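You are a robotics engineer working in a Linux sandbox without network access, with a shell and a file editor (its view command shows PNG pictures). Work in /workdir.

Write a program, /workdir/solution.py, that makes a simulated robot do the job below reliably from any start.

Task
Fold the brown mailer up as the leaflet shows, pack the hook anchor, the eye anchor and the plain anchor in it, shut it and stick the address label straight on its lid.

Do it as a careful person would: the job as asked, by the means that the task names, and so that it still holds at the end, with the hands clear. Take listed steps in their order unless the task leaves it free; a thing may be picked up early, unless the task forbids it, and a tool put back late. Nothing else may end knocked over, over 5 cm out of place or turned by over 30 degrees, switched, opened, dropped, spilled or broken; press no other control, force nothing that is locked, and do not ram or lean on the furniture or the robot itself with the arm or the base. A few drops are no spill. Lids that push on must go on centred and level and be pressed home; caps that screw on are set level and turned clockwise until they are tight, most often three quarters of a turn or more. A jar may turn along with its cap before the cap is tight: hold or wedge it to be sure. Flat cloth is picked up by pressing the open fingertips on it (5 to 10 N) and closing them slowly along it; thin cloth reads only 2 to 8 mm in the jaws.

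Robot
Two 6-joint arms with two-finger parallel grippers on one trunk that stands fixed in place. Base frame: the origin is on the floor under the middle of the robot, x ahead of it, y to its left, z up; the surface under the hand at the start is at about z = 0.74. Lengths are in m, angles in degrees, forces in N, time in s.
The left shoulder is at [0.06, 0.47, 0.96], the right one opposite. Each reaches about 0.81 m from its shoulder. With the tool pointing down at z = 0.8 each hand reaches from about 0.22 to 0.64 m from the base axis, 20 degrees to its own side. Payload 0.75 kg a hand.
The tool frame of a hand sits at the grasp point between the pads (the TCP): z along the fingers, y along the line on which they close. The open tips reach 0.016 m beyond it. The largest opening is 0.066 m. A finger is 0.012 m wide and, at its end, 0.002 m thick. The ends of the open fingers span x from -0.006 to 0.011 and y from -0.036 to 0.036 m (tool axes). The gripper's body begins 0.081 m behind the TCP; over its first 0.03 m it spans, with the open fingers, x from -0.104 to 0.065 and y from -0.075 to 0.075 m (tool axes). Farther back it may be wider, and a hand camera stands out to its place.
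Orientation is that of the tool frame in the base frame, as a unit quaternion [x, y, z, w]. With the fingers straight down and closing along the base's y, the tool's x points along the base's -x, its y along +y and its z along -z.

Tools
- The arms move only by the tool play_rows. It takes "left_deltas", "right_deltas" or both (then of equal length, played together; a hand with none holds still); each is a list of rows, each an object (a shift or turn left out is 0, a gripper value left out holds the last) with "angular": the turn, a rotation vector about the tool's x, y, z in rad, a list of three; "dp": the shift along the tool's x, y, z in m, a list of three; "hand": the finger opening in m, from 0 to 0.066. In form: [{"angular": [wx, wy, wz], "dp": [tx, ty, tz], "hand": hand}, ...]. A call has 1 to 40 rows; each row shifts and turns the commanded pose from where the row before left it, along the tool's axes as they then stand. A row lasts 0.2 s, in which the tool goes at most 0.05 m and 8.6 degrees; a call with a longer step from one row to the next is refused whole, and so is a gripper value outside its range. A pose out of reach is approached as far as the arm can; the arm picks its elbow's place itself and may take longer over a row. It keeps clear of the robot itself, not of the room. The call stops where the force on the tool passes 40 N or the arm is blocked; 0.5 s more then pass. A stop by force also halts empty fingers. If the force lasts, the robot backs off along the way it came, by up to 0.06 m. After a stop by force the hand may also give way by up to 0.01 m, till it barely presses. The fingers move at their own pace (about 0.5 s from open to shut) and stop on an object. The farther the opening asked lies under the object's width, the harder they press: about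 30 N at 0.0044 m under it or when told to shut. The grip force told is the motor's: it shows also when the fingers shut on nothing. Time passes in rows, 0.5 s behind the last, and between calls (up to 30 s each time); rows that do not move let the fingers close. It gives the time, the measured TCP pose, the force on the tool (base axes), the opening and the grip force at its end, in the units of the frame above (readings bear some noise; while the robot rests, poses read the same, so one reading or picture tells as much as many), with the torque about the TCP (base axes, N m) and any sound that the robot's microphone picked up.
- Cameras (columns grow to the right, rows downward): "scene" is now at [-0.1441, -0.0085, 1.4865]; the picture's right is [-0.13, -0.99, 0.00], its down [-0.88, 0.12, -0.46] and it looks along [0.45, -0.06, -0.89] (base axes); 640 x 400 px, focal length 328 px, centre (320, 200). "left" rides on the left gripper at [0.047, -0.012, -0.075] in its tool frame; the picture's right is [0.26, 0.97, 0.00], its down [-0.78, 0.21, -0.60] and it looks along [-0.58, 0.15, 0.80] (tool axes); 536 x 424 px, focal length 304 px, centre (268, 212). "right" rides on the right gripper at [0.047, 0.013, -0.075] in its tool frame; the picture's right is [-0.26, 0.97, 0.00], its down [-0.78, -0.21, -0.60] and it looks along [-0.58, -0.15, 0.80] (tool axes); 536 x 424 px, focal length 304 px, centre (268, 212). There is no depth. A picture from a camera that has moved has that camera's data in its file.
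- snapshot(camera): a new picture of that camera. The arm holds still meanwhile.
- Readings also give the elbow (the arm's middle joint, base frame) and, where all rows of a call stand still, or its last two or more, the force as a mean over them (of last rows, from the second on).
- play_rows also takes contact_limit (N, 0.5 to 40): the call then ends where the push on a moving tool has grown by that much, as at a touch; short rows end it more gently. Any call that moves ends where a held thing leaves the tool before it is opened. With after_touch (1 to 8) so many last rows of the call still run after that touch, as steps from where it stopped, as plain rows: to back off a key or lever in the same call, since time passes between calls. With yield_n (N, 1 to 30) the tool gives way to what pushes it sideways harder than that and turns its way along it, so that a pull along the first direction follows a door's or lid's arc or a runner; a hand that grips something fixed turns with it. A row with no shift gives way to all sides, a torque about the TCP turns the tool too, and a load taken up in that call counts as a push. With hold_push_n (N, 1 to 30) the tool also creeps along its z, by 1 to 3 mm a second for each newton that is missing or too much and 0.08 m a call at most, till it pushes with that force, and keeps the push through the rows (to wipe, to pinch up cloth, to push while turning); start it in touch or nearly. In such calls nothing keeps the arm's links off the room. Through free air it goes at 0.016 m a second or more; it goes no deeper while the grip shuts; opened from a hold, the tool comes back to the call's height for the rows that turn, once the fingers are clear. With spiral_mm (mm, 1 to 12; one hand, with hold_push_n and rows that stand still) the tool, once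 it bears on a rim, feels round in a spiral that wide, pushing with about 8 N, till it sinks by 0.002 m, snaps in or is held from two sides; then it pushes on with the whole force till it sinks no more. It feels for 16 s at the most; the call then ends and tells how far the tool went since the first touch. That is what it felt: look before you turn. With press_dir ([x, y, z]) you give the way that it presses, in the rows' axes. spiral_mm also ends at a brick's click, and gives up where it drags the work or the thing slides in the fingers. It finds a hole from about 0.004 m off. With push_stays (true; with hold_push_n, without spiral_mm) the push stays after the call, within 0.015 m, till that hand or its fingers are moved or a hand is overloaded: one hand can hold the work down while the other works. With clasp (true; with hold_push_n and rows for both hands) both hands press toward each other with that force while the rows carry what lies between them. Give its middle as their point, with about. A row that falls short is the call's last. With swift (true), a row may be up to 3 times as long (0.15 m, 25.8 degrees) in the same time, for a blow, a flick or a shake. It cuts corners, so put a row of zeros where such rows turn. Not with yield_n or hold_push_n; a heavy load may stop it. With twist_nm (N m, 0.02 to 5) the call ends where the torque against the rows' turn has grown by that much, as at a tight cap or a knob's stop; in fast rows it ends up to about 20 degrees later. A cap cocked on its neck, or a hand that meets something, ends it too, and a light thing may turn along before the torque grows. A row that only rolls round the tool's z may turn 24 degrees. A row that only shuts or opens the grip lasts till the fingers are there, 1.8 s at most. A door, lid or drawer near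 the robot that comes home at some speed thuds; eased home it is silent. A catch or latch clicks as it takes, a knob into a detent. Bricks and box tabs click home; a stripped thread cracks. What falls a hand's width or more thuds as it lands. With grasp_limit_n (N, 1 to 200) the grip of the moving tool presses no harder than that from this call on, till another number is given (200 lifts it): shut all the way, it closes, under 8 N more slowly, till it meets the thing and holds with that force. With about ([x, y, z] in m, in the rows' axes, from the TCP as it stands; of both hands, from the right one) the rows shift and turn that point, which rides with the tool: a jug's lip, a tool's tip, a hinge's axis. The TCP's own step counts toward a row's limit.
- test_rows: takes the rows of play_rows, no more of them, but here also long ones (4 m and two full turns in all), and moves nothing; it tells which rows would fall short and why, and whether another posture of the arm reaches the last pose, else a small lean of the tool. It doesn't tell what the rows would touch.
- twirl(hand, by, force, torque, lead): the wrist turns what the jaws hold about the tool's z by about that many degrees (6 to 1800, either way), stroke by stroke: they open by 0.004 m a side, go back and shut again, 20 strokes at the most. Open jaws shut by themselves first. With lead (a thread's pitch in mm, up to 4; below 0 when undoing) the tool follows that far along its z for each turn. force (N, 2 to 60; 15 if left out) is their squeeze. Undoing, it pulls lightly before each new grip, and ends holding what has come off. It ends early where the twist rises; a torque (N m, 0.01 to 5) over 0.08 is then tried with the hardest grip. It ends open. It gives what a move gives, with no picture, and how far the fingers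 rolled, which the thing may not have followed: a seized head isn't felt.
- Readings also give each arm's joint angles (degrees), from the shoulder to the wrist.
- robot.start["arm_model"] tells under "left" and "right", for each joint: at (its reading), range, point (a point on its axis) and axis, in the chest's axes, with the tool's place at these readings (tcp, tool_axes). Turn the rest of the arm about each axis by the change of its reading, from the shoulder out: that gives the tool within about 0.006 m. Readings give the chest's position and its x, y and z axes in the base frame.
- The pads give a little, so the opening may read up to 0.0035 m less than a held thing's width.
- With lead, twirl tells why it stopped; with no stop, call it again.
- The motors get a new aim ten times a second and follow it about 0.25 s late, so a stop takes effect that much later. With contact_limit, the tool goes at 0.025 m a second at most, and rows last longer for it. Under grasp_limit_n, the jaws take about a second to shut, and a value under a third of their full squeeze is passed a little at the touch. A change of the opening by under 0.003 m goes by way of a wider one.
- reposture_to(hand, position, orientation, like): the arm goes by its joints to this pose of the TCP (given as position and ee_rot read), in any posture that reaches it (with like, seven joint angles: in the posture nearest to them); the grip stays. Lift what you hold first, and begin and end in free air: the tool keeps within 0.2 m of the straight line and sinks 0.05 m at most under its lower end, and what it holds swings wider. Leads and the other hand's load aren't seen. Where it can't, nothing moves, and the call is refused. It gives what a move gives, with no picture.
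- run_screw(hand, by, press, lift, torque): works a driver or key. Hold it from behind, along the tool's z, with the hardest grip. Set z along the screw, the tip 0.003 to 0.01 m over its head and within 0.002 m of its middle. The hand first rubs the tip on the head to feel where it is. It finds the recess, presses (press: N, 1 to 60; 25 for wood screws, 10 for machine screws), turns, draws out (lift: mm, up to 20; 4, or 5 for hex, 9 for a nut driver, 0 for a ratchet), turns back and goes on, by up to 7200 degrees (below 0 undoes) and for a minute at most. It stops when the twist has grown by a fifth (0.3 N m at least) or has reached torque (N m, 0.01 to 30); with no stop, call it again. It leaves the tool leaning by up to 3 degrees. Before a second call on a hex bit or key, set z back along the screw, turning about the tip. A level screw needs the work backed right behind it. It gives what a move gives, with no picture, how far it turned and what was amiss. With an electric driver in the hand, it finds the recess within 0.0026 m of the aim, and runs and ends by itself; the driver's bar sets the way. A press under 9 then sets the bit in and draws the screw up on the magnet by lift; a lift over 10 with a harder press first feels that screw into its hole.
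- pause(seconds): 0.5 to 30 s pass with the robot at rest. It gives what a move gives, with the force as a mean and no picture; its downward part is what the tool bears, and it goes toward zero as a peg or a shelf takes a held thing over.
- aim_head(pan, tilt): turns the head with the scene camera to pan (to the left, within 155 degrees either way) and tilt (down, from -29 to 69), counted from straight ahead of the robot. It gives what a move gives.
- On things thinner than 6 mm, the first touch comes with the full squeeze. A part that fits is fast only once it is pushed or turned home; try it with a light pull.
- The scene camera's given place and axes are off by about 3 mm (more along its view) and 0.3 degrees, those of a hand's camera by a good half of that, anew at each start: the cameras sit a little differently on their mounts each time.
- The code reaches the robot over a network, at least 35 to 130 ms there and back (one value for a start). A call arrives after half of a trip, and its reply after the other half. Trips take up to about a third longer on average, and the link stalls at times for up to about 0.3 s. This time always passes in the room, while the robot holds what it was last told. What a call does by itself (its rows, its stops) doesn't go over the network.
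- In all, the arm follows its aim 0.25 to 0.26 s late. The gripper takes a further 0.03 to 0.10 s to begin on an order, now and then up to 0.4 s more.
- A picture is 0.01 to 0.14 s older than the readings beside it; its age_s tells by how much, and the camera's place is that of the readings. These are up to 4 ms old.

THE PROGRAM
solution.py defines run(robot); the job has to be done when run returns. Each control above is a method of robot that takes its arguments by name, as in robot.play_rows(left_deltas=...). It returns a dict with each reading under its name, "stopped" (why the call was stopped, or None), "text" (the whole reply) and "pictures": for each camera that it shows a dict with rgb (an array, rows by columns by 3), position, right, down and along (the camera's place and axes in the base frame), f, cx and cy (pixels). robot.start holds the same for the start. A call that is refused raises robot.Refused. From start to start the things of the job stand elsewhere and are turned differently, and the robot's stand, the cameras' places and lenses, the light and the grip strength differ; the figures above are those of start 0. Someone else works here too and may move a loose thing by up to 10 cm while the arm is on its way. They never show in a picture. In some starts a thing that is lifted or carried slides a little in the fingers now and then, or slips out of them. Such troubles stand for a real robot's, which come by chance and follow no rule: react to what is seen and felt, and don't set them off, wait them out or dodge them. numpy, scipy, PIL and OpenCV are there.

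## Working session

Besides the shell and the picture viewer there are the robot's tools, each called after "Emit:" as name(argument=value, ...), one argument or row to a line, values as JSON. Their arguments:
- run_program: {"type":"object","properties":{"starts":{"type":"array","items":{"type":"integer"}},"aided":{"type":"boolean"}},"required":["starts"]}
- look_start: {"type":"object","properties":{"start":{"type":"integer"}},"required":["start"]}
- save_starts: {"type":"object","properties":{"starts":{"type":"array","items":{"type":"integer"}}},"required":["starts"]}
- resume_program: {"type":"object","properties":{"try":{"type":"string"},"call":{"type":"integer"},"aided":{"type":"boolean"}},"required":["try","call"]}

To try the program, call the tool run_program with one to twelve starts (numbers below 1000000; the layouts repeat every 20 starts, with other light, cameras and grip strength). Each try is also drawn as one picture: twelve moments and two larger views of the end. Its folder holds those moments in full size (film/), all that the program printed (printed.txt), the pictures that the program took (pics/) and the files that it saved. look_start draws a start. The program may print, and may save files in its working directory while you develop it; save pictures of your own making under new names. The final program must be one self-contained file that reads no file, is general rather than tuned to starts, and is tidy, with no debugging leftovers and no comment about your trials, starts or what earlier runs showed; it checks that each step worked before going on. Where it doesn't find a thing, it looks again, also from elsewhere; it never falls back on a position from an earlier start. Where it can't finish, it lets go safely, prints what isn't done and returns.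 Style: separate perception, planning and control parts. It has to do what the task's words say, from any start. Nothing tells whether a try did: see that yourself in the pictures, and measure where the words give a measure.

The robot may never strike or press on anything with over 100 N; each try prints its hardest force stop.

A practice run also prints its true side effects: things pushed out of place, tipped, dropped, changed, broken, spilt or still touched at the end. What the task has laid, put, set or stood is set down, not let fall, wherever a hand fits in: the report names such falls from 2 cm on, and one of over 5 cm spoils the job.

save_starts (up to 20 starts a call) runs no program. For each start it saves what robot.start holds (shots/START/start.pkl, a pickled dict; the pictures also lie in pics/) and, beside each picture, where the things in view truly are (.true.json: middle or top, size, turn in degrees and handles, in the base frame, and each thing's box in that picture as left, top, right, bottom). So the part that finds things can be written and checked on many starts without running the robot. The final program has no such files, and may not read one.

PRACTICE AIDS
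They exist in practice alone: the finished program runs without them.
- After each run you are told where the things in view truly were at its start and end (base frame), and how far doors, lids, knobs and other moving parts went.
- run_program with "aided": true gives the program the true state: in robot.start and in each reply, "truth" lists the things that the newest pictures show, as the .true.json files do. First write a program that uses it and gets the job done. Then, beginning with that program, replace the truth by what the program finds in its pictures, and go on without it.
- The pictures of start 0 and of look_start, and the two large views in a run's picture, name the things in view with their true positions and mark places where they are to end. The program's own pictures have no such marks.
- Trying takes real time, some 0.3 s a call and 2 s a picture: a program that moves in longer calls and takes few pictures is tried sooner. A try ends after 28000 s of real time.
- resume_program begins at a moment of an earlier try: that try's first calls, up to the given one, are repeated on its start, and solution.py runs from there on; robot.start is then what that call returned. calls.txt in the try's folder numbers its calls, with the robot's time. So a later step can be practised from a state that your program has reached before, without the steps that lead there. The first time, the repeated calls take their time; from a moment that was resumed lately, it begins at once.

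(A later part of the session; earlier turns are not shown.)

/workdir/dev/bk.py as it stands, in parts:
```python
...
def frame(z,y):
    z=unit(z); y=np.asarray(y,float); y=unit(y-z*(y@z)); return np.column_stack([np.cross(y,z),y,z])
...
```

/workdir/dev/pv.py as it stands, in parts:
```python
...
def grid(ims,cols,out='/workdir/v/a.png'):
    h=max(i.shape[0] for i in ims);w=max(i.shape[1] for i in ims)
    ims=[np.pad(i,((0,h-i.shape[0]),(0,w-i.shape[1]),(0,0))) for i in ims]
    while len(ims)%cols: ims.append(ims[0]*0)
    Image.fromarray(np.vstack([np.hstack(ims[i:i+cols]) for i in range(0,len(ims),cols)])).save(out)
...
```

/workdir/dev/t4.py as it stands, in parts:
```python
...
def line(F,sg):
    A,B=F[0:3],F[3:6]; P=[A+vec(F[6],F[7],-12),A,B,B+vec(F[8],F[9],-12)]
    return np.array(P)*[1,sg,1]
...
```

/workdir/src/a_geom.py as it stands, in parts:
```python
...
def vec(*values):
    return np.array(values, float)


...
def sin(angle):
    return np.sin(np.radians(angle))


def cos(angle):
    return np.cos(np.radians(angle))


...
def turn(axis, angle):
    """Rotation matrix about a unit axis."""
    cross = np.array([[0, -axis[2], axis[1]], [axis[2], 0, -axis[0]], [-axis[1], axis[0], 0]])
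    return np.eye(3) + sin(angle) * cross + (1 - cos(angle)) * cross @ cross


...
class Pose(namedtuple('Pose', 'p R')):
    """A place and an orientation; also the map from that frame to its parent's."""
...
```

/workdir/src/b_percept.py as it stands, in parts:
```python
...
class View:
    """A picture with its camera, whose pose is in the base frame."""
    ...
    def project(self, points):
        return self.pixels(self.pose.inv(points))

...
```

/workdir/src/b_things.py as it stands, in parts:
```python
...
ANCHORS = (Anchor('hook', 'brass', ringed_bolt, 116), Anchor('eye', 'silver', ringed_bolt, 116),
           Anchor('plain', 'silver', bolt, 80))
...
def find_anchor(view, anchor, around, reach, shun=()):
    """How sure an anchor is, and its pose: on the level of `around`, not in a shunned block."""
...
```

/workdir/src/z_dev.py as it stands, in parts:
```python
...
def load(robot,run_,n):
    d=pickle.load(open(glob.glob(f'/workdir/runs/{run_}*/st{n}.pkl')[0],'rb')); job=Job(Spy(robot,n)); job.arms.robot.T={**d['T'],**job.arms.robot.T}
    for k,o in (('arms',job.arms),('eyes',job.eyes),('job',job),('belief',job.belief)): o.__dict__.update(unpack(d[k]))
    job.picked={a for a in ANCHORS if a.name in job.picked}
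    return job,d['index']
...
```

View /workdir/runs/063_start7/film.png

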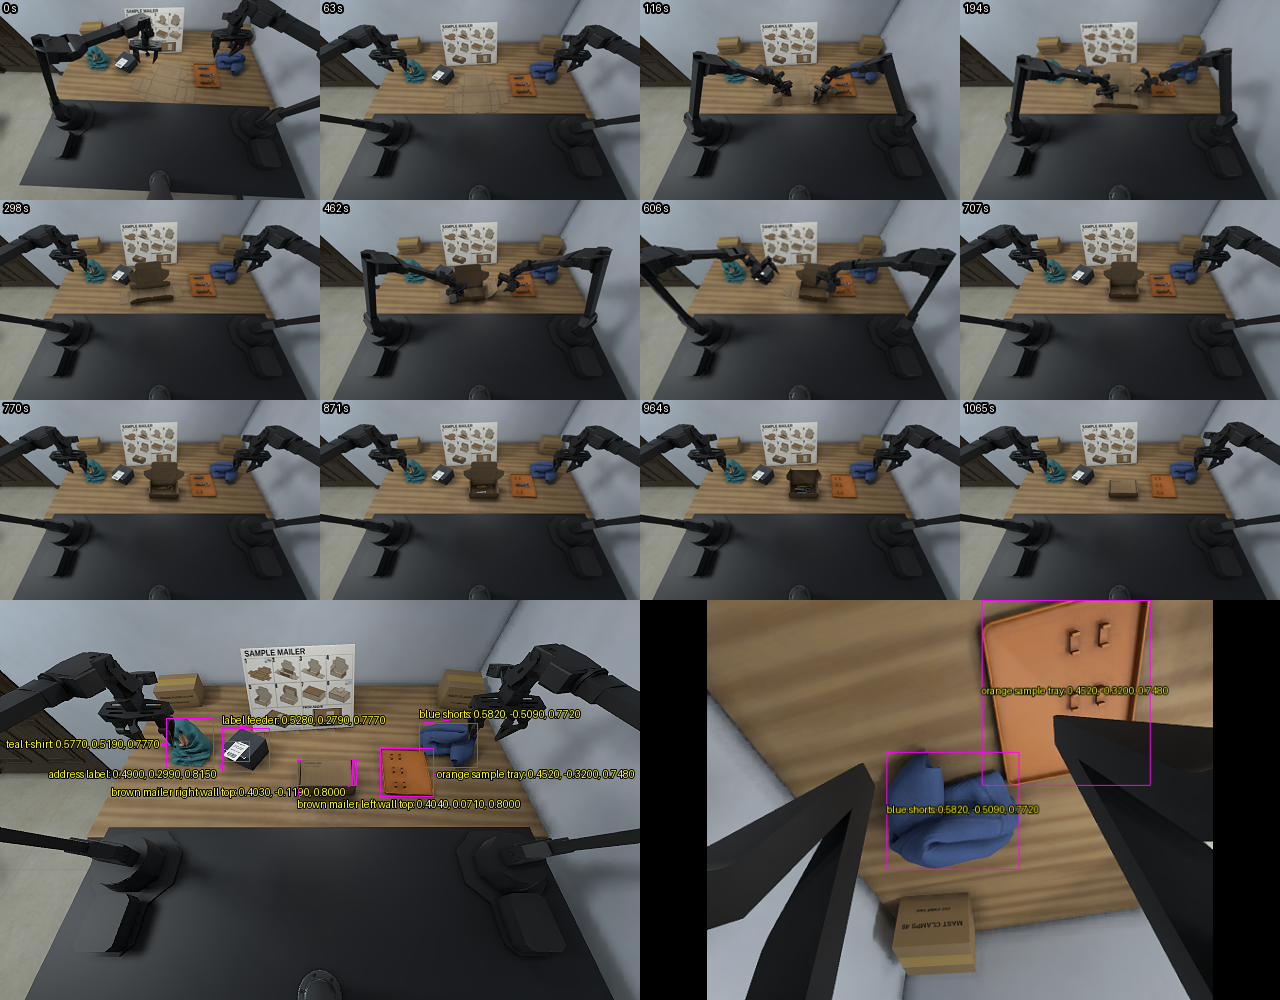

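```bash
cd /workdir; for n in 0 3 4 5 8 9 13 16 18 19; do echo "=== $n"; grep -v '^ *$' runs/063_start$n/printed.txt | sed -n '/pack the hook/,$p' | grep -v search | cut -c1-130; done; ls runs/063_start7/ runs/063_start7/pics | head -150 | tr '\n' ' '
```

```text
=== 0
## 261 pack the hook anchor t=799
266 find_anchor 0.39 [ 399. -299.  756.] err(5.2,1.8,1.0,-5.1)
268 find_anchor 0.73 [ 402. -289.  756.] err(-4.5,4.1,1.0,-1.3)
271   work pack:2163 r(-0,2,12) e(-0.1,1.6,1.9) F(4,-6,2) w12.9
274 right ok 0.77/47 err(4.5,-2.3,-0.8,0.7) at(382,-22,0) Lt86/91 Rt86/82 Li94/88
276   work pack:2169 r(30,20,10) e(1.4,2.8,3.5) F(-7,-10,7) w12.8
## 277 pack the eye anchor t=836
280 find_anchor 0.64 [ 468. -300.  756.] err(5.5,4.2,1.0,-3.2)
282 find_anchor 0.75 [ 467. -297.  756.] err(3.4,3.1,1.0,1.3)
285   work pack:2163 r(-1,1,10) e(-1.0,1.0,0.2) F(0,-1,4) w21.2
  ~~ 287 right off [  8.9   5.2 -31.9] [-1.8  2.2  0.1]
  !! 288 stopped in row 3 (right hand): the force on the tool passed its limit at 47 N (the readings are from after the stop); the
291   near pack:2173 r(-3,-3,29) e(-3.4,-2.7,-0.6) F(1,1,-1) w21.4
292   work pack:2173 r(4,0,9) e(4.4,0.3,-1.0) F(2,-3,3) w21.4
Trying to pack the eye anchor: a hand was stopped on its way.
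303 right ok 0.80/66 err(3.2,-3.1,-0.8,-0.3) at(435,26,29) Lt86/91
305   work pack:2160 r(-122,-100,32) e(-2.1,-0.1,-2.5) F(12,3,-0) w8.2
310 right ok 0.75/116 err(3.3,-1.4,-0.7,0.1) at(385,-25,0) Lt86/91
311 find_anchor 0.01 [ 339. -102.  750.] err(-190.9,-134.5,-4.7,6.1)
313 find_anchor 0.28 [ 549. -250.  756.] err(-54.1,83.0,1.0,-11.7)
317 find_anchor 0.53 [ 532. -304.  756.] err(0.8,68.4,1.0,1.8)
320   work pack:2163 r(-2,2,11) e(-1.7,2.1,1.0) F(0,-2,4) w21.6
323 right NO 0.44/48 err(5.3,0.5,-0.7,-0.9) at(383,-27,1) Lt86/91 Li94/88
323 right NO 0.49/55 err(5.3,0.5,-0.7,-0.9) at(383,-27,1) Lt86/91 Li94/88
326   near pack:2173 r(-4,-2,29) e(-3.8,-2.4,-1.5) F(0,-1,2) w13.0
327   work pack:2173 r(4,0,10) e(3.9,0.4,0.0) F(-1,1,2) w13.0
Trying to pack the eye anchor: the mailer does not look as expected.
END 332 step 9/17 t=955 ['pack the eye anchor x2 FAILED']
=== 3
## 276 pack the hook anchor t=872
281 find_anchor 0.28 [ 454. -314.  756.] err(2.6,-1.4,1.0,-7.4)
283 find_anchor 0.72 [ 456. -306.  756.] err(-5.7,-1.2,1.0,0.1)
285   near pack:2163 r(-1,-3,20) e(-1.2,-2.8,-3.5) F(-0,1,3) w35.9
286   work pack:2163 r(2,2,10) e(2.0,1.8,0.3) F(0,-2,4) w12.9
289 right ok 0.79/41 err(-1.7,0.5,-0.5,0.2) at(391,-22,0)
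291   work pack:2169 r(28,18,10) e(-0.8,1.5,3.2) F(-7,-9,5) w12.9
## 292 pack the eye anchor t=909
295 find_anchor 0.42 [ 522. -322.  756.] err(0.3,-0.2,1.0,-5.2)
297 find_anchor 0.72 [ 521. -322.  756.] err(1.1,-0.8,1.0,3.1)
300   work pack:2163 r(-0,-2,8) e(-0.5,-2.1,-2.1) F(-1,4,4) w21.3
  !! 302 stopped in row 1 (right hand): the held thing left the tool; the commanded pose is now the measured one []
Trying to pack the eye anchor: a hand was stopped on its way.
312 right ok 0.74/107 err(-2.4,0.1,-0.5,0.2) at(390,-23,0)
313 find_anchor 0.01 [344. -93. 751.] err(-201.1,-205.4,-4.5,-3.8)
315 find_anchor 0.36 [ 542. -244.  756.] 
319 find_anchor 0.34 [ 521. -299.  756.] err(-20.9,-1.0,1.0,2.9)
Trying to pack the eye anchor: the anchor is not where it was.
END 323 step 9/17 t=968 ['pack the eye anchor x2 FAILED']
=== 4
## 273 pack the hook anchor t=855
278 find_anchor 0.40 [ 343. -344.  756.] err(0.1,-3.4,1.0,-4.4)
280 find_anchor 0.74 [ 343. -338.  756.] err(-5.9,-2.7,1.0,-0.6)
283   work pack:2163 r(1,-0,9) e(0.7,-0.2,-1.4) F(-2,2,3) w13.0
286 right ok 0.61/50 err(3.3,2.7,-0.6,0.7) at(388,-23,0) Rt86/94 Ri94/86
288   work pack:2169 r(29,20,10) e(-0.2,2.6,2.9) F(-9,-13,5) w12.9
## 289 pack the eye anchor t=895
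292 find_anchor 0.63 [ 409. -345.  756.] err(0.7,0.5,1.0,-1.6)
294 find_anchor 0.75 [ 408. -345.  756.] err(1.5,-0.8,1.0,1.4)
297   work pack:2163 r(-1,-1,10) e(-0.5,-0.6,0.0) F(-0,3,6) w21.3
  ~~ 299 right off [  6.8   2.  -33.6] [-1.6  1.3  0.1]
  !! 300 stopped in row 3 (right hand): the force on the tool passed its limit at 45 N (the readings are from after the stop); the
304   work pack:2173 r(2,-0,9) e(2.2,-0.1,-0.8) F(-0,-1,6) w21.2
Trying to pack the eye anchor: a hand was stopped on its way.
315 right ok 0.80/59 err(-1.4,2.2,-0.6,-0.5) at(433,30,27) B84/85 Rt86/93 Ri94/86
317   work pack:2160 r(-111,-113,32) e(-0.0,1.0,-1.8) F(12,4,-5) w8.6
322 right ok 0.73/113 err(-1.7,1.0,-0.5,-0.2) at(392,-26,0) Rt86/92 Ri94/87
323 find_anchor 0.00 [341. -96. 750.] err(-247.3,-81.0,-4.5,-10.0)
325 find_anchor 0.67 [ 410. -349.  756.] err(2.0,0.3,1.0,-5.3)
329 find_anchor 0.74 [ 407. -349.  756.] err(2.0,-1.9,1.0,0.7)
332   work pack:2163 r(-1,1,10) e(-0.6,1.0,-0.3) F(2,-6,4) w21.5
  ~~ 334 right off [  7.7   3.1 -32.8] [-1.5  2.2 -0.3]
  !! 335 stopped in row 2 (right hand): the force on the tool passed its limit at 40 N (the readings are from after the stop); the
339   work pack:2173 r(1,-0,9) e(1.4,-0.4,-0.8) F(-2,-0,2) w21.5
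Trying to pack the eye anchor: a hand was stopped on its way.
END 346 step 9/17 t=1017 ['pack the eye anchor x2 FAILED']
=== 5
## 269 pack the hook anchor t=889
274 find_anchor 0.30 [ 334. -387.  756.] err(-3.8,1.7,1.0,-3.5)
276 find_anchor 0.67 [ 335. -385.  756.] err(-5.1,-0.3,1.0,0.3)
279   work pack:2163 r(2,-2,12) e(2.3,-2.4,1.5) F(3,1,4) w13.1
282 right ok 0.73/44 err(-0.0,0.2,1.8,0.7) at(390,-26,0) Lt86/81 Li94/98 Ri94/89
284   work pack:2169 r(29,19,10) e(0.1,2.0,3.1) F(-8,-11,4) w13.2
## 285 pack the eye anchor t=930
288 find_anchor 0.67 [ 340. -452.  756.] err(-6.0,2.6,1.0,-2.6)
290 find_anchor 0.84 [ 340. -449.  756.] err(-6.1,-1.2,1.0,-0.4)
293   work pack:2163 r(1,2,9) e(0.7,2.1,-0.9) F(2,-0,4) w13.2
296 right ok 0.77/48 err(-0.2,-0.0,1.8,0.8) at(389,-26,0) Lt86/81 Li94/98 Ri94/89
298   work pack:2169 r(-10,19,9) e(1.6,2.1,1.7) F(-10,-13,2) w13.1
## 299 pack the plain anchor t=962
302 find_anchor 0.72 [ 345. -520.  756.] err(-5.2,1.9,0.0,0.8)
304 find_anchor 0.90 [ 339. -516.  756.] err(0.9,-2.5,0.0,0.1)
307   work pack:2163 r(0,1,10) e(0.2,1.4,-0.1) F(3,-2,3) w22.0
Trying to pack the plain anchor: the anchor is not in the fingers.
313 find_anchor 0.68 [ 347. -521.  756.] err(-6.6,2.0,0.0,0.7)
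315 find_anchor 0.89 [ 339. -517.  756.] err(1.0,-2.4,0.0,0.7)
318   work pack:2163 r(1,0,10) e(0.8,0.2,-0.4) F(-3,-1,6) w21.9
  ~~ 320 right off [  4.8   0.7 -24.5] [-0.1  0.2  0.3]
  !! 321 stopped in row 3 (right hand): the force on the tool passed its limit at 48 N (the readings are from after the stop); the
325   work pack:2173 r(2,-0,9) e(1.7,-0.4,-0.7) F(1,-1,7) w13.0
Trying to pack the plain anchor: a hand was stopped on its way.
END 332 step 10/17 t=1048 ['pack the plain anchor x2 FAILED']
=== 8
## 253 pack the hook anchor t=795
257 find_feeder 0.00 [443. 290. 815.] err(8.1,-2.8,0.0,-2.2)
258 find_anchor 0.35 [ 398. -346.  756.] err(2.4,1.9,1.0,-6.4)
260 find_anchor 0.74 [ 399. -340.  756.] err(-3.6,3.4,1.0,-1.1)
263   work pack:2163 r(-0,0,11) e(-0.3,0.4,0.8) F(-0,-1,6) w12.9
266 right ok 0.81/38 err(6.3,-2.6,-0.5,0.3) at(387,-25,0)
268   work pack:2169 r(29,19,9) e(0.3,2.2,2.3) F(-6,-7,5) w12.9
## 269 pack the eye anchor t=833
271 find_feeder 0.00 [443. 290. 815.] err(8.1,-2.8,0.0,-2.2)
274 right ok 0.82/65 err(4.1,-3.5,-0.5,0.1) at(386,-26,0)
276   work pack:2160 r(-6,-92,35) e(2.1,-1.1,1.1) F(-8,-9,1) w8.6 box(-0,7,-1) tilt1
281 find_feeder 0.00 [443. 290. 815.] err(8.0,-2.8,0.0,-3.0)
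282 find_anchor 0.61 [ 465. -349.  756.] err(5.1,5.2,1.0,-4.1)
284 find_anchor 0.76 [ 465. -349.  756.] err(5.1,5.0,1.0,0.4)
287   work pack:2163 r(-1,-1,9) e(-1.1,-0.8,-0.6) F(1,-1,5) w21.8
  ~~ 289 right off [  7.7   2.  -28.8] [-1.6  2.   0.4]
  !! 290 stopped in row 3 (right hand): the force on the tool passed its limit at 41 N (the readings are from after the stop); the
294   work pack:2173 r(1,0,13) e(1.3,0.1,2.7) F(-1,2,1) w21.0
Trying to pack the eye anchor: a hand was stopped on its way.
302 find_feeder 0.00 [444. 291. 815.] err(8.1,-2.0,0.0,-3.0)
305 right ok 0.76/67 err(3.8,-5.3,-0.4,-0.8) at(437,30,26)
307   work pack:2160 r(-119,-106,32) e(-1.8,1.1,-2.4) F(12,4,-5) w8.6
312 find_feeder 0.00 [443. 290. 815.] err(8.1,-2.8,0.0,-2.2)
314 right ok 0.68/106 err(3.8,-2.8,-0.3,-0.3) at(385,-22,0)
315 find_anchor 0.00 [395.  62. 751.] err(-405.6,-87.9,-4.3,-136.0)
317 find_anchor 0.28 [ 549. -471.  756.] err(117.9,93.8,1.0,100.9)
319 find_anchor 0.33 [ 579. -469.  756.] err(114.9,123.4,1.0,-76.1)
Trying to pack the eye anchor: the anchor is not where it was.
END 323 step 9/17 t=948 ['pack the eye anchor x2 FAILED']
=== 9
## 253 pack the hook anchor t=790
258 find_anchor 0.37 [ 389. -295.  756.] err(1.1,-6.6,1.0,-7.8)
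260 find_anchor 0.73 [ 392. -286.  756.] err(-7.8,-4.1,1.0,-1.0)
263   work pack:2163 r(-2,0,8) e(-1.7,0.2,-1.8) F(2,-2,6) w12.2
266 right ok 0.70/37 err(-0.8,1.0,-0.8,-0.4) at(392,-24,0) Rt86/81 Ri94/98
268   work pack:2169 r(27,17,9) e(-1.9,0.4,1.8) F(-6,-10,5) w11.6
## 269 pack the eye anchor t=829
272 find_anchor 0.62 [ 457. -296.  756.] err(3.1,-3.4,1.0,-4.8)
274 find_anchor 0.79 [ 457. -295.  756.] err(2.3,-3.5,1.0,1.2)
276   near pack:2163 r(3,-4,22) e(3.0,-3.9,-2.0) F(-1,0,4) w36.1
277   work pack:2163 r(0,-0,11) e(0.1,-0.4,1.0) F(3,-6,8) w21.6
  ~~ 279 right off [  7.2   4.6 -32.6] [-1.8  2.  -0.2]
  !! 280 stopped in row 3 (right hand): the force on the tool passed its limit at 41 N (the readings are from after the stop); the
284   work pack:2173 r(-2,-1,11) e(-1.7,-0.5,1.1) F(3,-3,6) w21.5
Trying to pack the eye anchor: a hand was stopped on its way.
295 right ok 0.82/64 err(-5.0,2.3,-0.7,-0.5) at(443,25,29) B86/86
297   work pack:2160 r(-122,-100,31) e(-3.9,1.1,-2.5) F(11,3,-4) w8.5
302 right ok 0.75/110 err(-4.6,-0.4,-0.6,0.1) at(391,-26,0)
303 find_anchor 0.02 [367.  71. 750.] err(-360.9,-97.8,-4.6,-128.7)
305 find_anchor 0.26 [ 455. -295.  756.] err(2.7,-3.3,1.0,-3.0)
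309 find_anchor 0.78 [ 455. -294.  756.] err(2.0,-3.8,1.0,0.0)
312   work pack:2163 r(-2,-1,13) e(-2.0,-0.8,2.5) F(4,-5,7) w21.6
  ~~ 314 right off [  8.    1.  -28.8] [-1.4  1.3 -0. ]
  !! 315 stopped in row 3 (right hand): the force on the tool passed its limit at 42 N (the readings are from after the stop); the
319   work pack:2173 r(4,-0,9) e(3.8,-0.3,-1.3) F(0,-1,2) w12.9
Trying to pack the eye anchor: a hand was stopped on its way.
END 326 step 9/17 t=951 ['pack the eye anchor x2 FAILED']
=== 13
## 239 pack the hook anchor t=757
244 find_anchor 0.30 [ 397. -296.  756.] err(2.4,1.1,1.0,-5.8)
246 find_anchor 0.71 [ 399. -287.  756.] err(-7.3,2.7,1.0,-1.3)
249   work pack:2163 r(-0,2,11) e(-0.4,2.5,1.4) F(5,-6,7) w12.9
252 right ok 0.68/38 err(8.0,-1.9,1.1,-1.5) at(387,-22,1) Lt86/91 Li94/88
254   work pack:2169 r(29,18,9) e(-0.3,1.1,2.0) F(-8,-13,4) w12.8
## 255 pack the eye anchor t=794
260 right ok 0.85/69 err(2.8,-2.0,1.0,-0.5) at(386,-22,1) Lt86/91
262   work pack:2160 r(-7,-97,34) e(1.1,-1.3,-0.2) F(-3,-2,-0) w8.6
266 find_anchor 0.49 [ 465. -299.  756.] err(4.7,3.9,1.0,-4.4)
268 find_anchor 0.79 [ 464. -297.  756.] err(3.2,3.0,1.0,0.1)
271   work pack:2163 r(0,1,9) e(0.4,0.7,-1.0) F(-1,2,4) w21.7
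  ~~ 273 right off [  6.9   3.4 -29.5] [-1.3  1.9  0.4]
  !! 274 stopped in row 3 (right hand): the force on the tool passed its limit at 45 N (the readings are from after the stop); the
278   work pack:2173 r(2,-1,10) e(1.6,-1.1,0.3) F(-1,2,0) w21.7
Trying to pack the eye anchor: a hand was stopped on its way.
289 right ok 0.81/65 err(2.8,-2.4,1.1,-0.2) at(446,8,29) Lt86/92
291   work pack:2160 r(-121,-79,33) e(0.1,-0.4,-1.0) F(13,3,-5) w8.6
297 right ok 0.77/111 err(2.3,-1.9,1.2,-0.7) at(389,-24,1) Lt86/92
298 find_anchor 0.01 [341. -97. 752.] err(-194.9,-124.4,-2.8,3.0)
300 find_anchor 0.28 [ 542. -271.  756.] err(-28.0,81.9,1.0,149.7)
302 find_anchor 0.39 [ 530. -294.  756.] err(-4.8,71.3,1.0,-1.1)
Trying to pack the eye anchor: the anchor is not where it was.
END 306 step 9/17 t=909 ['pack the eye anchor x2 FAILED']
=== 16
## 267 pack the hook anchor t=815
272 find_anchor 0.30 [ 635. -289.  756.] err(-1.1,-2.1,1.0,6.3)
274 find_anchor 0.62 [ 633. -280.  756.] err(8.6,-2.6,1.0,1.8)
277   work pack:2163 r(-0,-2,12) e(-0.0,-2.0,1.9) F(-3,20,5) w22.8
Trying to pack the hook anchor: the anchor is not in the fingers.
283 find_anchor 0.29 [ 624. -292.  756.] err(-2.5,-2.2,1.0,6.3)
285 find_anchor 0.64 [ 623. -281.  756.] err(8.0,-2.8,1.0,2.6)
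288   work pack:2163 r(0,-0,12) e(0.2,-0.4,2.0) F(-5,18,5) w22.3
Trying to pack the hook anchor: the anchor is not in the fingers.
END 292 step 8/17 t=876 ['pack the hook anchor x2 FAILED']
=== 18
## 244 pack the hook anchor t=762
249 find_anchor 0.31 [ 393. -299.  756.] err(5.3,-3.2,1.0,-5.0)
251 find_anchor 0.73 [ 396. -292.  756.] err(-2.2,-0.2,1.0,-1.2)
254   work pack:2163 r(1,-0,9) e(1.0,-0.3,-0.6) F(3,-4,4) w12.8
257 right ok 0.79/43 err(1.5,-2.0,0.2,-0.2) at(389,-21,0)
259   work pack:2169 r(30,18,9) e(0.9,1.1,1.8) F(-7,-10,5) w12.7
## 260 pack the eye anchor t=801
263 find_anchor 0.52 [ 461. -299.  756.] err(5.5,0.8,1.0,-4.4)
265 find_anchor 0.75 [ 460. -299.  756.] err(4.7,-0.1,1.0,0.1)
268   work pack:2163 r(-2,-0,9) e(-2.2,-0.4,-1.2) F(-1,3,5) w21.4
  ~~ 270 right off [  9.5   2.1 -32.1] [-1.7  2.1  0.1]
  !! 271 stopped in row 3 (right hand): the force on the tool passed its limit at 40 N (the readings are from after the stop); the
275   work pack:2173 r(3,1,9) e(3.1,1.2,-0.5) F(-1,0,2) w10.9
Trying to pack the eye anchor: a hand was stopped on its way.
286 right NO 0.55/58 err(2.0,-2.4,0.2,-0.3) at(437,37,26) F85/91
286 right NO 0.54/60 err(2.0,-2.4,0.2,-0.3) at(437,37,26) F85/91
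Trying to pack the eye anchor: the mailer does not look as expected.
END 291 step 9/17 t=864 ['pack the eye anchor x2 FAILED']
=== 19
## 276 pack the hook anchor t=881
281 find_anchor 0.34 [ 348. -289.  756.] err(3.7,-7.2,1.0,-5.7)
283 find_anchor 0.68 [ 349. -282.  756.] err(-3.8,-7.2,1.0,-1.2)
286   work pack:2163 r(1,-0,9) e(1.0,-0.1,-0.7) F(-2,-0,4) w12.9
289 right ok 0.79/41 err(-0.4,1.0,-0.6,0.4) at(389,-26,0) Rt86/91 Ri94/88
291   work pack:2169 r(28,19,11) e(-0.6,2.1,4.2) F(-9,-13,6) w12.8
## 292 pack the eye anchor t=921
295 find_anchor 0.51 [ 414. -294.  756.] err(3.8,-5.6,1.0,-3.4)
297 find_anchor 0.69 [ 414. -294.  756.] err(3.8,-5.1,1.0,1.1)
300   work pack:2163 r(2,-2,9) e(1.7,-2.0,-1.4) F(2,-2,6) w21.8
  ~~ 302 right off [  7.    1.8 -30.4] [-1.2  1.5 -0.1]
  !! 303 stopped in row 3 (right hand): the force on the tool passed its limit at 50 N (the readings are from after the stop); the
307   work pack:2173 r(1,-0,8) e(0.5,-0.5,-1.7) F(-1,1,1) w21.8
Trying to pack the eye anchor: a hand was stopped on its way.
318 right ok 0.78/62 err(-0.3,0.1,-0.5,-0.7) at(440,23,28) B84/84 Rt86/91 Ri94/88
319   near pack:2160 r(-10,-99,33) e(-1.6,-4.5,-1.4) F(3,1,3) w25.9
320   work pack:2160 r(-119,-98,31) e(-1.6,2.7,-2.9) F(12,4,-5) w8.4
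328 right ok 0.75/58 err(-2.9,-1.3,-0.6,-0.8) at(391,-24,1) Ri94/90
330   work pack:2160 r(-5,-95,34) e(1.4,-0.1,-0.4) F(-8,-8,1) w8.6
335 right ok 0.79/111 err(-2.5,-1.5,-0.6,-0.8) at(396,-25,1)
336 find_anchor 0.01 [320. -72. 750.] err(-206.2,-122.7,-4.6,175.7)
338 find_anchor 0.57 [ 414. -295.  756.] err(5.0,-6.0,1.0,-2.1)
342 find_anchor 0.71 [ 414. -295.  756.] err(5.0,-5.7,1.0,-0.6)
345   work pack:2163 r(-1,1,10) e(-0.9,1.0,-0.0) F(-3,0,5) w21.8
  ~~ 347 right off [  8.5   3.1 -31.7] [-1.8  2.1 -0.2]
  !! 348 stopped in row 3 (right hand): the force on the tool passed its limit at 41 N (the readings are from after the stop); the
352   work pack:2173 r(0,-1,9) e(0.3,-0.7,-0.9) F(-2,-1,1) w21.8
Trying to pack the eye anchor: a hand was stopped on its way.
END 359 step 9/17 t=1062 ['pack the eye anchor x2 FAILED']
runs/063_start7/: calls.txt f235.pkl f237.pkl f249.pkl f251.pkl f280.pkl f282.pkl f286.pkl f298.pkl f300.pkl f354.pkl f363.pkl film film.png pics printed.txt solution.py st0.pkl st12.pkl st120.pkl st149.pkl st188.pkl st214.pkl st230.pkl st246.pkl st295.pkl st309.pkl st320.pkl st329.pkl st339.pkl st349.pkl st366.pkl st45.pkl st76.pkl trace.txt v101.pkl v107.pkl v11.pkl v113.pkl v119.pkl v12.pkl v124.pkl v126.pkl v134.pkl v14.pkl v142.pkl v149.pkl v151.pkl v154.pkl v159.pkl v16.pkl v162.pkl v167.pkl v169.pkl v17.pkl v175.pkl v181.pkl v187.pkl v192.pkl v194.pkl v199.pkl v207.pkl v214.pkl v216.pkl v218.pkl v22.pkl v223.pkl v226.pkl v227.pkl v234.pkl v24.pkl v243.pkl v248.pkl v269.pkl v272.pkl v277.pkl v279.pkl v29.pkl v292.pkl v297.pkl v3.pkl v306.pkl v311.pkl v313.pkl v314.pkl v319.pkl v32.pkl v320.pkl v322.pkl v324.pkl v329.pkl v331.pkl v333.pkl v334.pkl v338.pkl v339.pkl v341.pkl v343.pkl v349.pkl v351.pkl v36.pkl v360.pkl v45.pkl v47.pkl v49.pkl v5.pkl v54.pkl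 v59.pkl v6.pkl v63.pkl v76.pkl v8.pkl v80.pkl v83.pkl v84.pkl v9.pkl v91.pkl v94.pkl v99.pkl  runs/063_start7/pics: 000_left.json 000_left.png 000_right.json 000_right.png 000_scene.json 000_scene.png 003_scene.json 003_scene.png 006_left.json 006_left.png 007_right.json 007_right.png 010_left.json 010_left.png 011_right.json 011_right.png 014_left.json 014_left.png 015_right.json 015_right.png 017_scene.json 017_scene.png 020_left.json 020_left.png 021_right.json 021_right.png 027_scene.json 027_scene.png 
```

```bash
cd /workdir; cat dev/pv.py; cat dev/show.py | head -40; cat > dev/ortho.py <<'E'
exec(open('/workdir/dev/pv.py').read())
def loadf(run,n):
    d=pickle.load(open(f'/workdir/runs/{run}/f{n}.pkl','rb')); p=d['pic']; p['rgb']=cv2.imdecode(p['rgb'],1)
    v=View(p); v.pose=Pose(*d['pose']['v']); return v,d
def ortho(v,frame,xs,ys):
    g=np.stack(np.meshgrid(xs,ys,[0],indexing='xy'),-1)[:,:,0]
    px=v.project(frame(g)).astype(np.float32)
    return cv2.remap(v.rgb.astype(np.uint8),px[...,0],px[...,1],cv2.INTER_CUBIC)
E
sed -n 1,80p src/b_percept.py
```

```text
import sys,pickle,time,glob,json
from PIL import Image
for f in ('a_geom','b_percept','b_things','c_plan','c_control'): exec(open(f'/workdir/src/{f}.py').read())
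np.set_printoptions(precision=1,suppress=True,linewidth=200)
DQ18={LEFT:vec(-0.06,-0.24,0.36,1.01,-0.74,3.28),RIGHT:vec(0.38,0.39,-0.31,-1.88,0.39,1.56)}
def draw(view,seen,angles,sc=1,panels=NAMES):
    im=cv2.resize(view.rgb.astype(np.uint8),None,fx=sc,fy=sc,interpolation=cv2.INTER_CUBIC)
    P=Probes(view,seen,angles,4,panels)
    if P.count:
        s=P.scores(np.zeros(P.count))
        for o,k in zip(P.origin,s):
            if np.isfinite(k): cv2.circle(im,tuple(np.round((o+.5)*sc-.5).astype(int)),1,(0,255,0) if k>.3 else (255,0,0),-1)
    return im
def grid(ims,cols,out='/workdir/v/a.png'):
    h=max(i.shape[0] for i in ims);w=max(i.shape[1] for i in ims)
    ims=[np.pad(i,((0,h-i.shape[0]),(0,w-i.shape[1]),(0,0))) for i in ims]
    while len(ims)%cols: ims.append(ims[0]*0)
    Image.fromarray(np.vstack([np.hstack(ims[i:i+cols]) for i in range(0,len(ims),cols)])).save(out)
def tbox(truth):
    for t in truth:
        if t['name']=='brown mailer': return on_table(1000*t['centre'][0],1000*t['centre'][1],t['yaw']+90)
SH={'front wall':'front','back wall':'back','lid':'lid','tuck flap':'flap','left front ear':('ear',-1,1),'right front ear':('ear',-1,-1),'left back ear':('ear',1,1),'right back ear':('ear',1,-1),'left outer wall':('outer',1),'right outer wall':('outer',-1),'left wall top':('top',1),'right wall top':('top',-1),'left inner wall':('inner',1),'right inner wall':('inner',-1),'left lid wing':('wing',1),'right lid wing':('wing',-1)}
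def unpack(x):
    if isinstance(x,tuple) and len(x)==3 and isinstance(x[0],str) and x[0]=='POSE': return Pose(x[1],x[2])
    if isinstance(x,dict): return {k:unpack(v) for k,v in x.items()}
    return x
def shot(name):
    r,n=name.split('/'); d=pickle.load(open(glob.glob(f'/workdir/runs/{r}_*/{n}.pkl')[0],'rb'))
    v=View(d['pic']); B=Belief(); o=unpack(d['bel']); n_=len(o['x']); B.x[:n_]=o['x']; B.P[:n_,:n_]=o['P']; B.mount=o['mount']; T=d['T']
    B.angles={v_:T['brown mailer '+k]['now'] for k,v_ in SH.items() if 'brown mailer '+k in T}
    box=tbox(T.values()); side=None
    for s in HAND:
        if np.linalg.norm(B.camera(s,d['q'][s]).p-v.pose.p)<60: side=s
    cam=v.pose if side is None else B.camera(side,d['q'][side])
    return v,B,box,side,cam,d
# show.py run:n ... : picture with the belief's lines after the look
exec(open('/workdir/dev/rv.py').read())
ims=[]
for a in sys.argv[1:]:
    run,n=a.split(':'); v,B,d=getlook(run,int(n))
    if d['kind']=='see':
        side,reading=d['args']; ok=B.see(v,side,reading)
        if not ok:
            ths=found; globals()['found']=lambda f:True; B.see(v,side,reading); globals()['found']=ths
        seen=B.camera(side,reading).inv@B.place
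    else:
        reading=v.pose; ok=B.search(v,*d['args']); seen=B.camera(SCENE,reading).inv@B.place
    im=draw(v,seen,B.angles,1.4); cv2.putText(im,f'{a} {ok}',(5,15),0,.5,(255,255,0)); ims.append(im)
grid(ims,2)


# ======================================================================================
# Perception: pictures, and the mailer in them
# ======================================================================================

FINGER_SLICES = (((-5.5, 5.5), (0, 2), -0.5), ((-10, 7.5), (0, 7), 12), ((-22, 16), (2, 19), 45),
                 ((-30, 20), (4, 38), 62), ((-30, 20), (6, 46), 85))


class View:
    """A picture with its camera, whose pose is in the base frame."""

    def __init__(self, picture):
        axes = np.column_stack([picture[key] for key in ('right', 'down', 'along')])
        self.pose = Pose(1000 * vec(*picture['position']), Rotation.from_matrix(axes).as_matrix())
        self.f, self.centre = picture['f'], vec(picture['cx'], picture['cy']) - 0.5
        self.rgb = np.asarray(picture['rgb'])[..., :3].astype(np.float32)
        log = np.log(self.rgb + 6)
        self.light = log.mean(2)
        self.warmth = log[..., 0] - log[..., 2]
        smooth, tint = (cv2.GaussianBlur(x, (0, 0), 1) for x in (self.rgb, self.warmth))
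        dark = smooth.max(2) < 75
        black = dark & (tint < np.percentile(tint[dark], 35) + 0.3) if dark.any() else dark
        black = cv2.morphologyEx(black.astype(np.uint8), cv2.MORPH_OPEN, np.ones((4, 4)))
        self.robot = cv2.dilate(black, np.ones((7, 7))).astype(np.float32)

    def cover_fingers(self, mount, gap):
        """Marks where a hand's camera sees its own fingers."""
        for flip in (1, -1):
            corners = [(x, flip * (gap / 2 + y), -back)
                       for xs, ys, back in FINGER_SLICES for x in xs for y in ys]
            pixels = np.clip(self.pixels(mount.inv(corners)), -4000, 4000).astype(np.int32)
            cv2.fillConvexPoly(self.robot, cv2.convexHull(pixels), 1)

    def pixels(self, points):
        """Pixels of points given in the camera's frame."""
        return points[..., :2] / np.maximum(points[..., 2:], 1) * self.f + self.centre

    def project(self, points):
        return self.pixels(self.pose.inv(points))

    def rays(self, pixels):
        pixels = np.asarray(pixels, float)
        rays = np.concatenate([(pixels - self.centre) / self.f, np.ones_like(pixels[..., :1])], -1)
        return rays @ self.pose.R.T

    def cast(self, pixels, height):
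        """Where the rays through pixels meet a level plane."""
        rays = self.rays(pixels)
        return self.pose.p + rays * (height - self.pose.p[2]) / rays[..., 2:]

    @staticmethod
    def sample(image, pixels, outside=np.nan):
        flat = pixels.reshape(len(pixels), -1, 2).astype(np.float32)
        values = cv2.remap(np.asarray(image, np.float32), flat[..., 0], flat[..., 1],
                           cv2.INTER_LINEAR, borderValue=(outside,) * 4)
        return values.reshape(pixels.shape[:-1] + image.shape[2:])


def build_marks():
    """The lines of each panel: (start, end, whether it is the panel's crease)."""
    marks = {name: [] for name in PANELS}
    for name, panel in PANELS.items():
        creases = [other for key, other in PANELS.items() if name in (key, other.parent)
                   and other.parent is not None]
        outline = np.c_[panel.outline, np.full(len(panel.outline), CARD / 2)]
        if np.cross(outline, np.roll(outline, -1, 0))[:, 2].sum() < 0:
            outline = outline[::-1]
        for a, b in zip(outline, np.roll(outline, -1, 0)):
            on = [c for c in creases
                  if np.abs(np.cross(np.array([a, b]) - c.point, c.axis)).max() < 0.1]
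            if not on or on[0] is panel:
                marks[name].append((a, b, bool(on)))
    return marks


MARKS = build_marks()
```

```bash
cd /workdir; cat > /tmp/o.py <<'E'
exec(open('/workdir/dev/ortho.py').read())
ims=[]
for run,n,name in (('063_start2',328,'hook'),('063_start2',342,'eye'),('063_start2',356,'plain'),('063_start5',304,'plain')):
    v,d=loadf(run,n); t=d['T'][name+' anchor']; L=116 if name!='plain' else 80
    dd=vec(cos(t['yaw']),sin(t['yaw']),0); P=Pose(1000*vec(*t['centre'])+(33-L/2)*dd,turn(Z,t['yaw']))
    s,pose=find_anchor(v,next(a for a in ANCHORS if a.name==name),P,20)
    xs=np.arange(-60,100,.25); ys=np.arange(90,-90,-.25)
    im=ortho(v,pose,xs,ys)
    for x in range(-50,100,10): cv2.line(im,(int((x+60)*4),0),(int((x+60)*4),20 if x else 720),(255,255,255),1); cv2.putText(im,str(x),(int((x+60)*4)-8,32),0,.35,(255,255,255))
    ims.append(im); print(t, v.pose.p-pose.p)
grid(ims,2)
E
OMP_NUM_THREADS=1 python3 /tmp/o.py
```

```text
{'name': 'hook anchor', 'centre': [0.342, -0.365, 0.755], 'size': [0.116, 0.038, 0.021], 'yaw': -84.0, 'tilt': 8, 'foot_top_z': [0.736, 0.773]} [ -10.4 -104.2  174.8]
{'name': 'eye anchor', 'centre': [0.407, -0.358, 0.755], 'size': [0.116, 0.04, 0.021], 'yaw': -84.0, 'tilt': 8, 'foot_top_z': [0.736, 0.773]} [ 13.6  44.5 177.8]
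{'name': 'plain anchor', 'centre': [0.469, -0.333, 0.756], 'size': [0.08, 0.02, 0.021], 'yaw': -83.0, 'tilt': 13, 'foot_top_z': [0.743, 0.768]} [  8.1  46.6 177.4]
{'name': 'plain anchor', 'centre': [0.333, -0.519, 0.756], 'size': [0.08, 0.02, 0.021], 'yaw': -176.0, 'tilt': 8, 'foot_top_z': [0.744, 0.768]} [ 57.6 -13.8 176.8]
```

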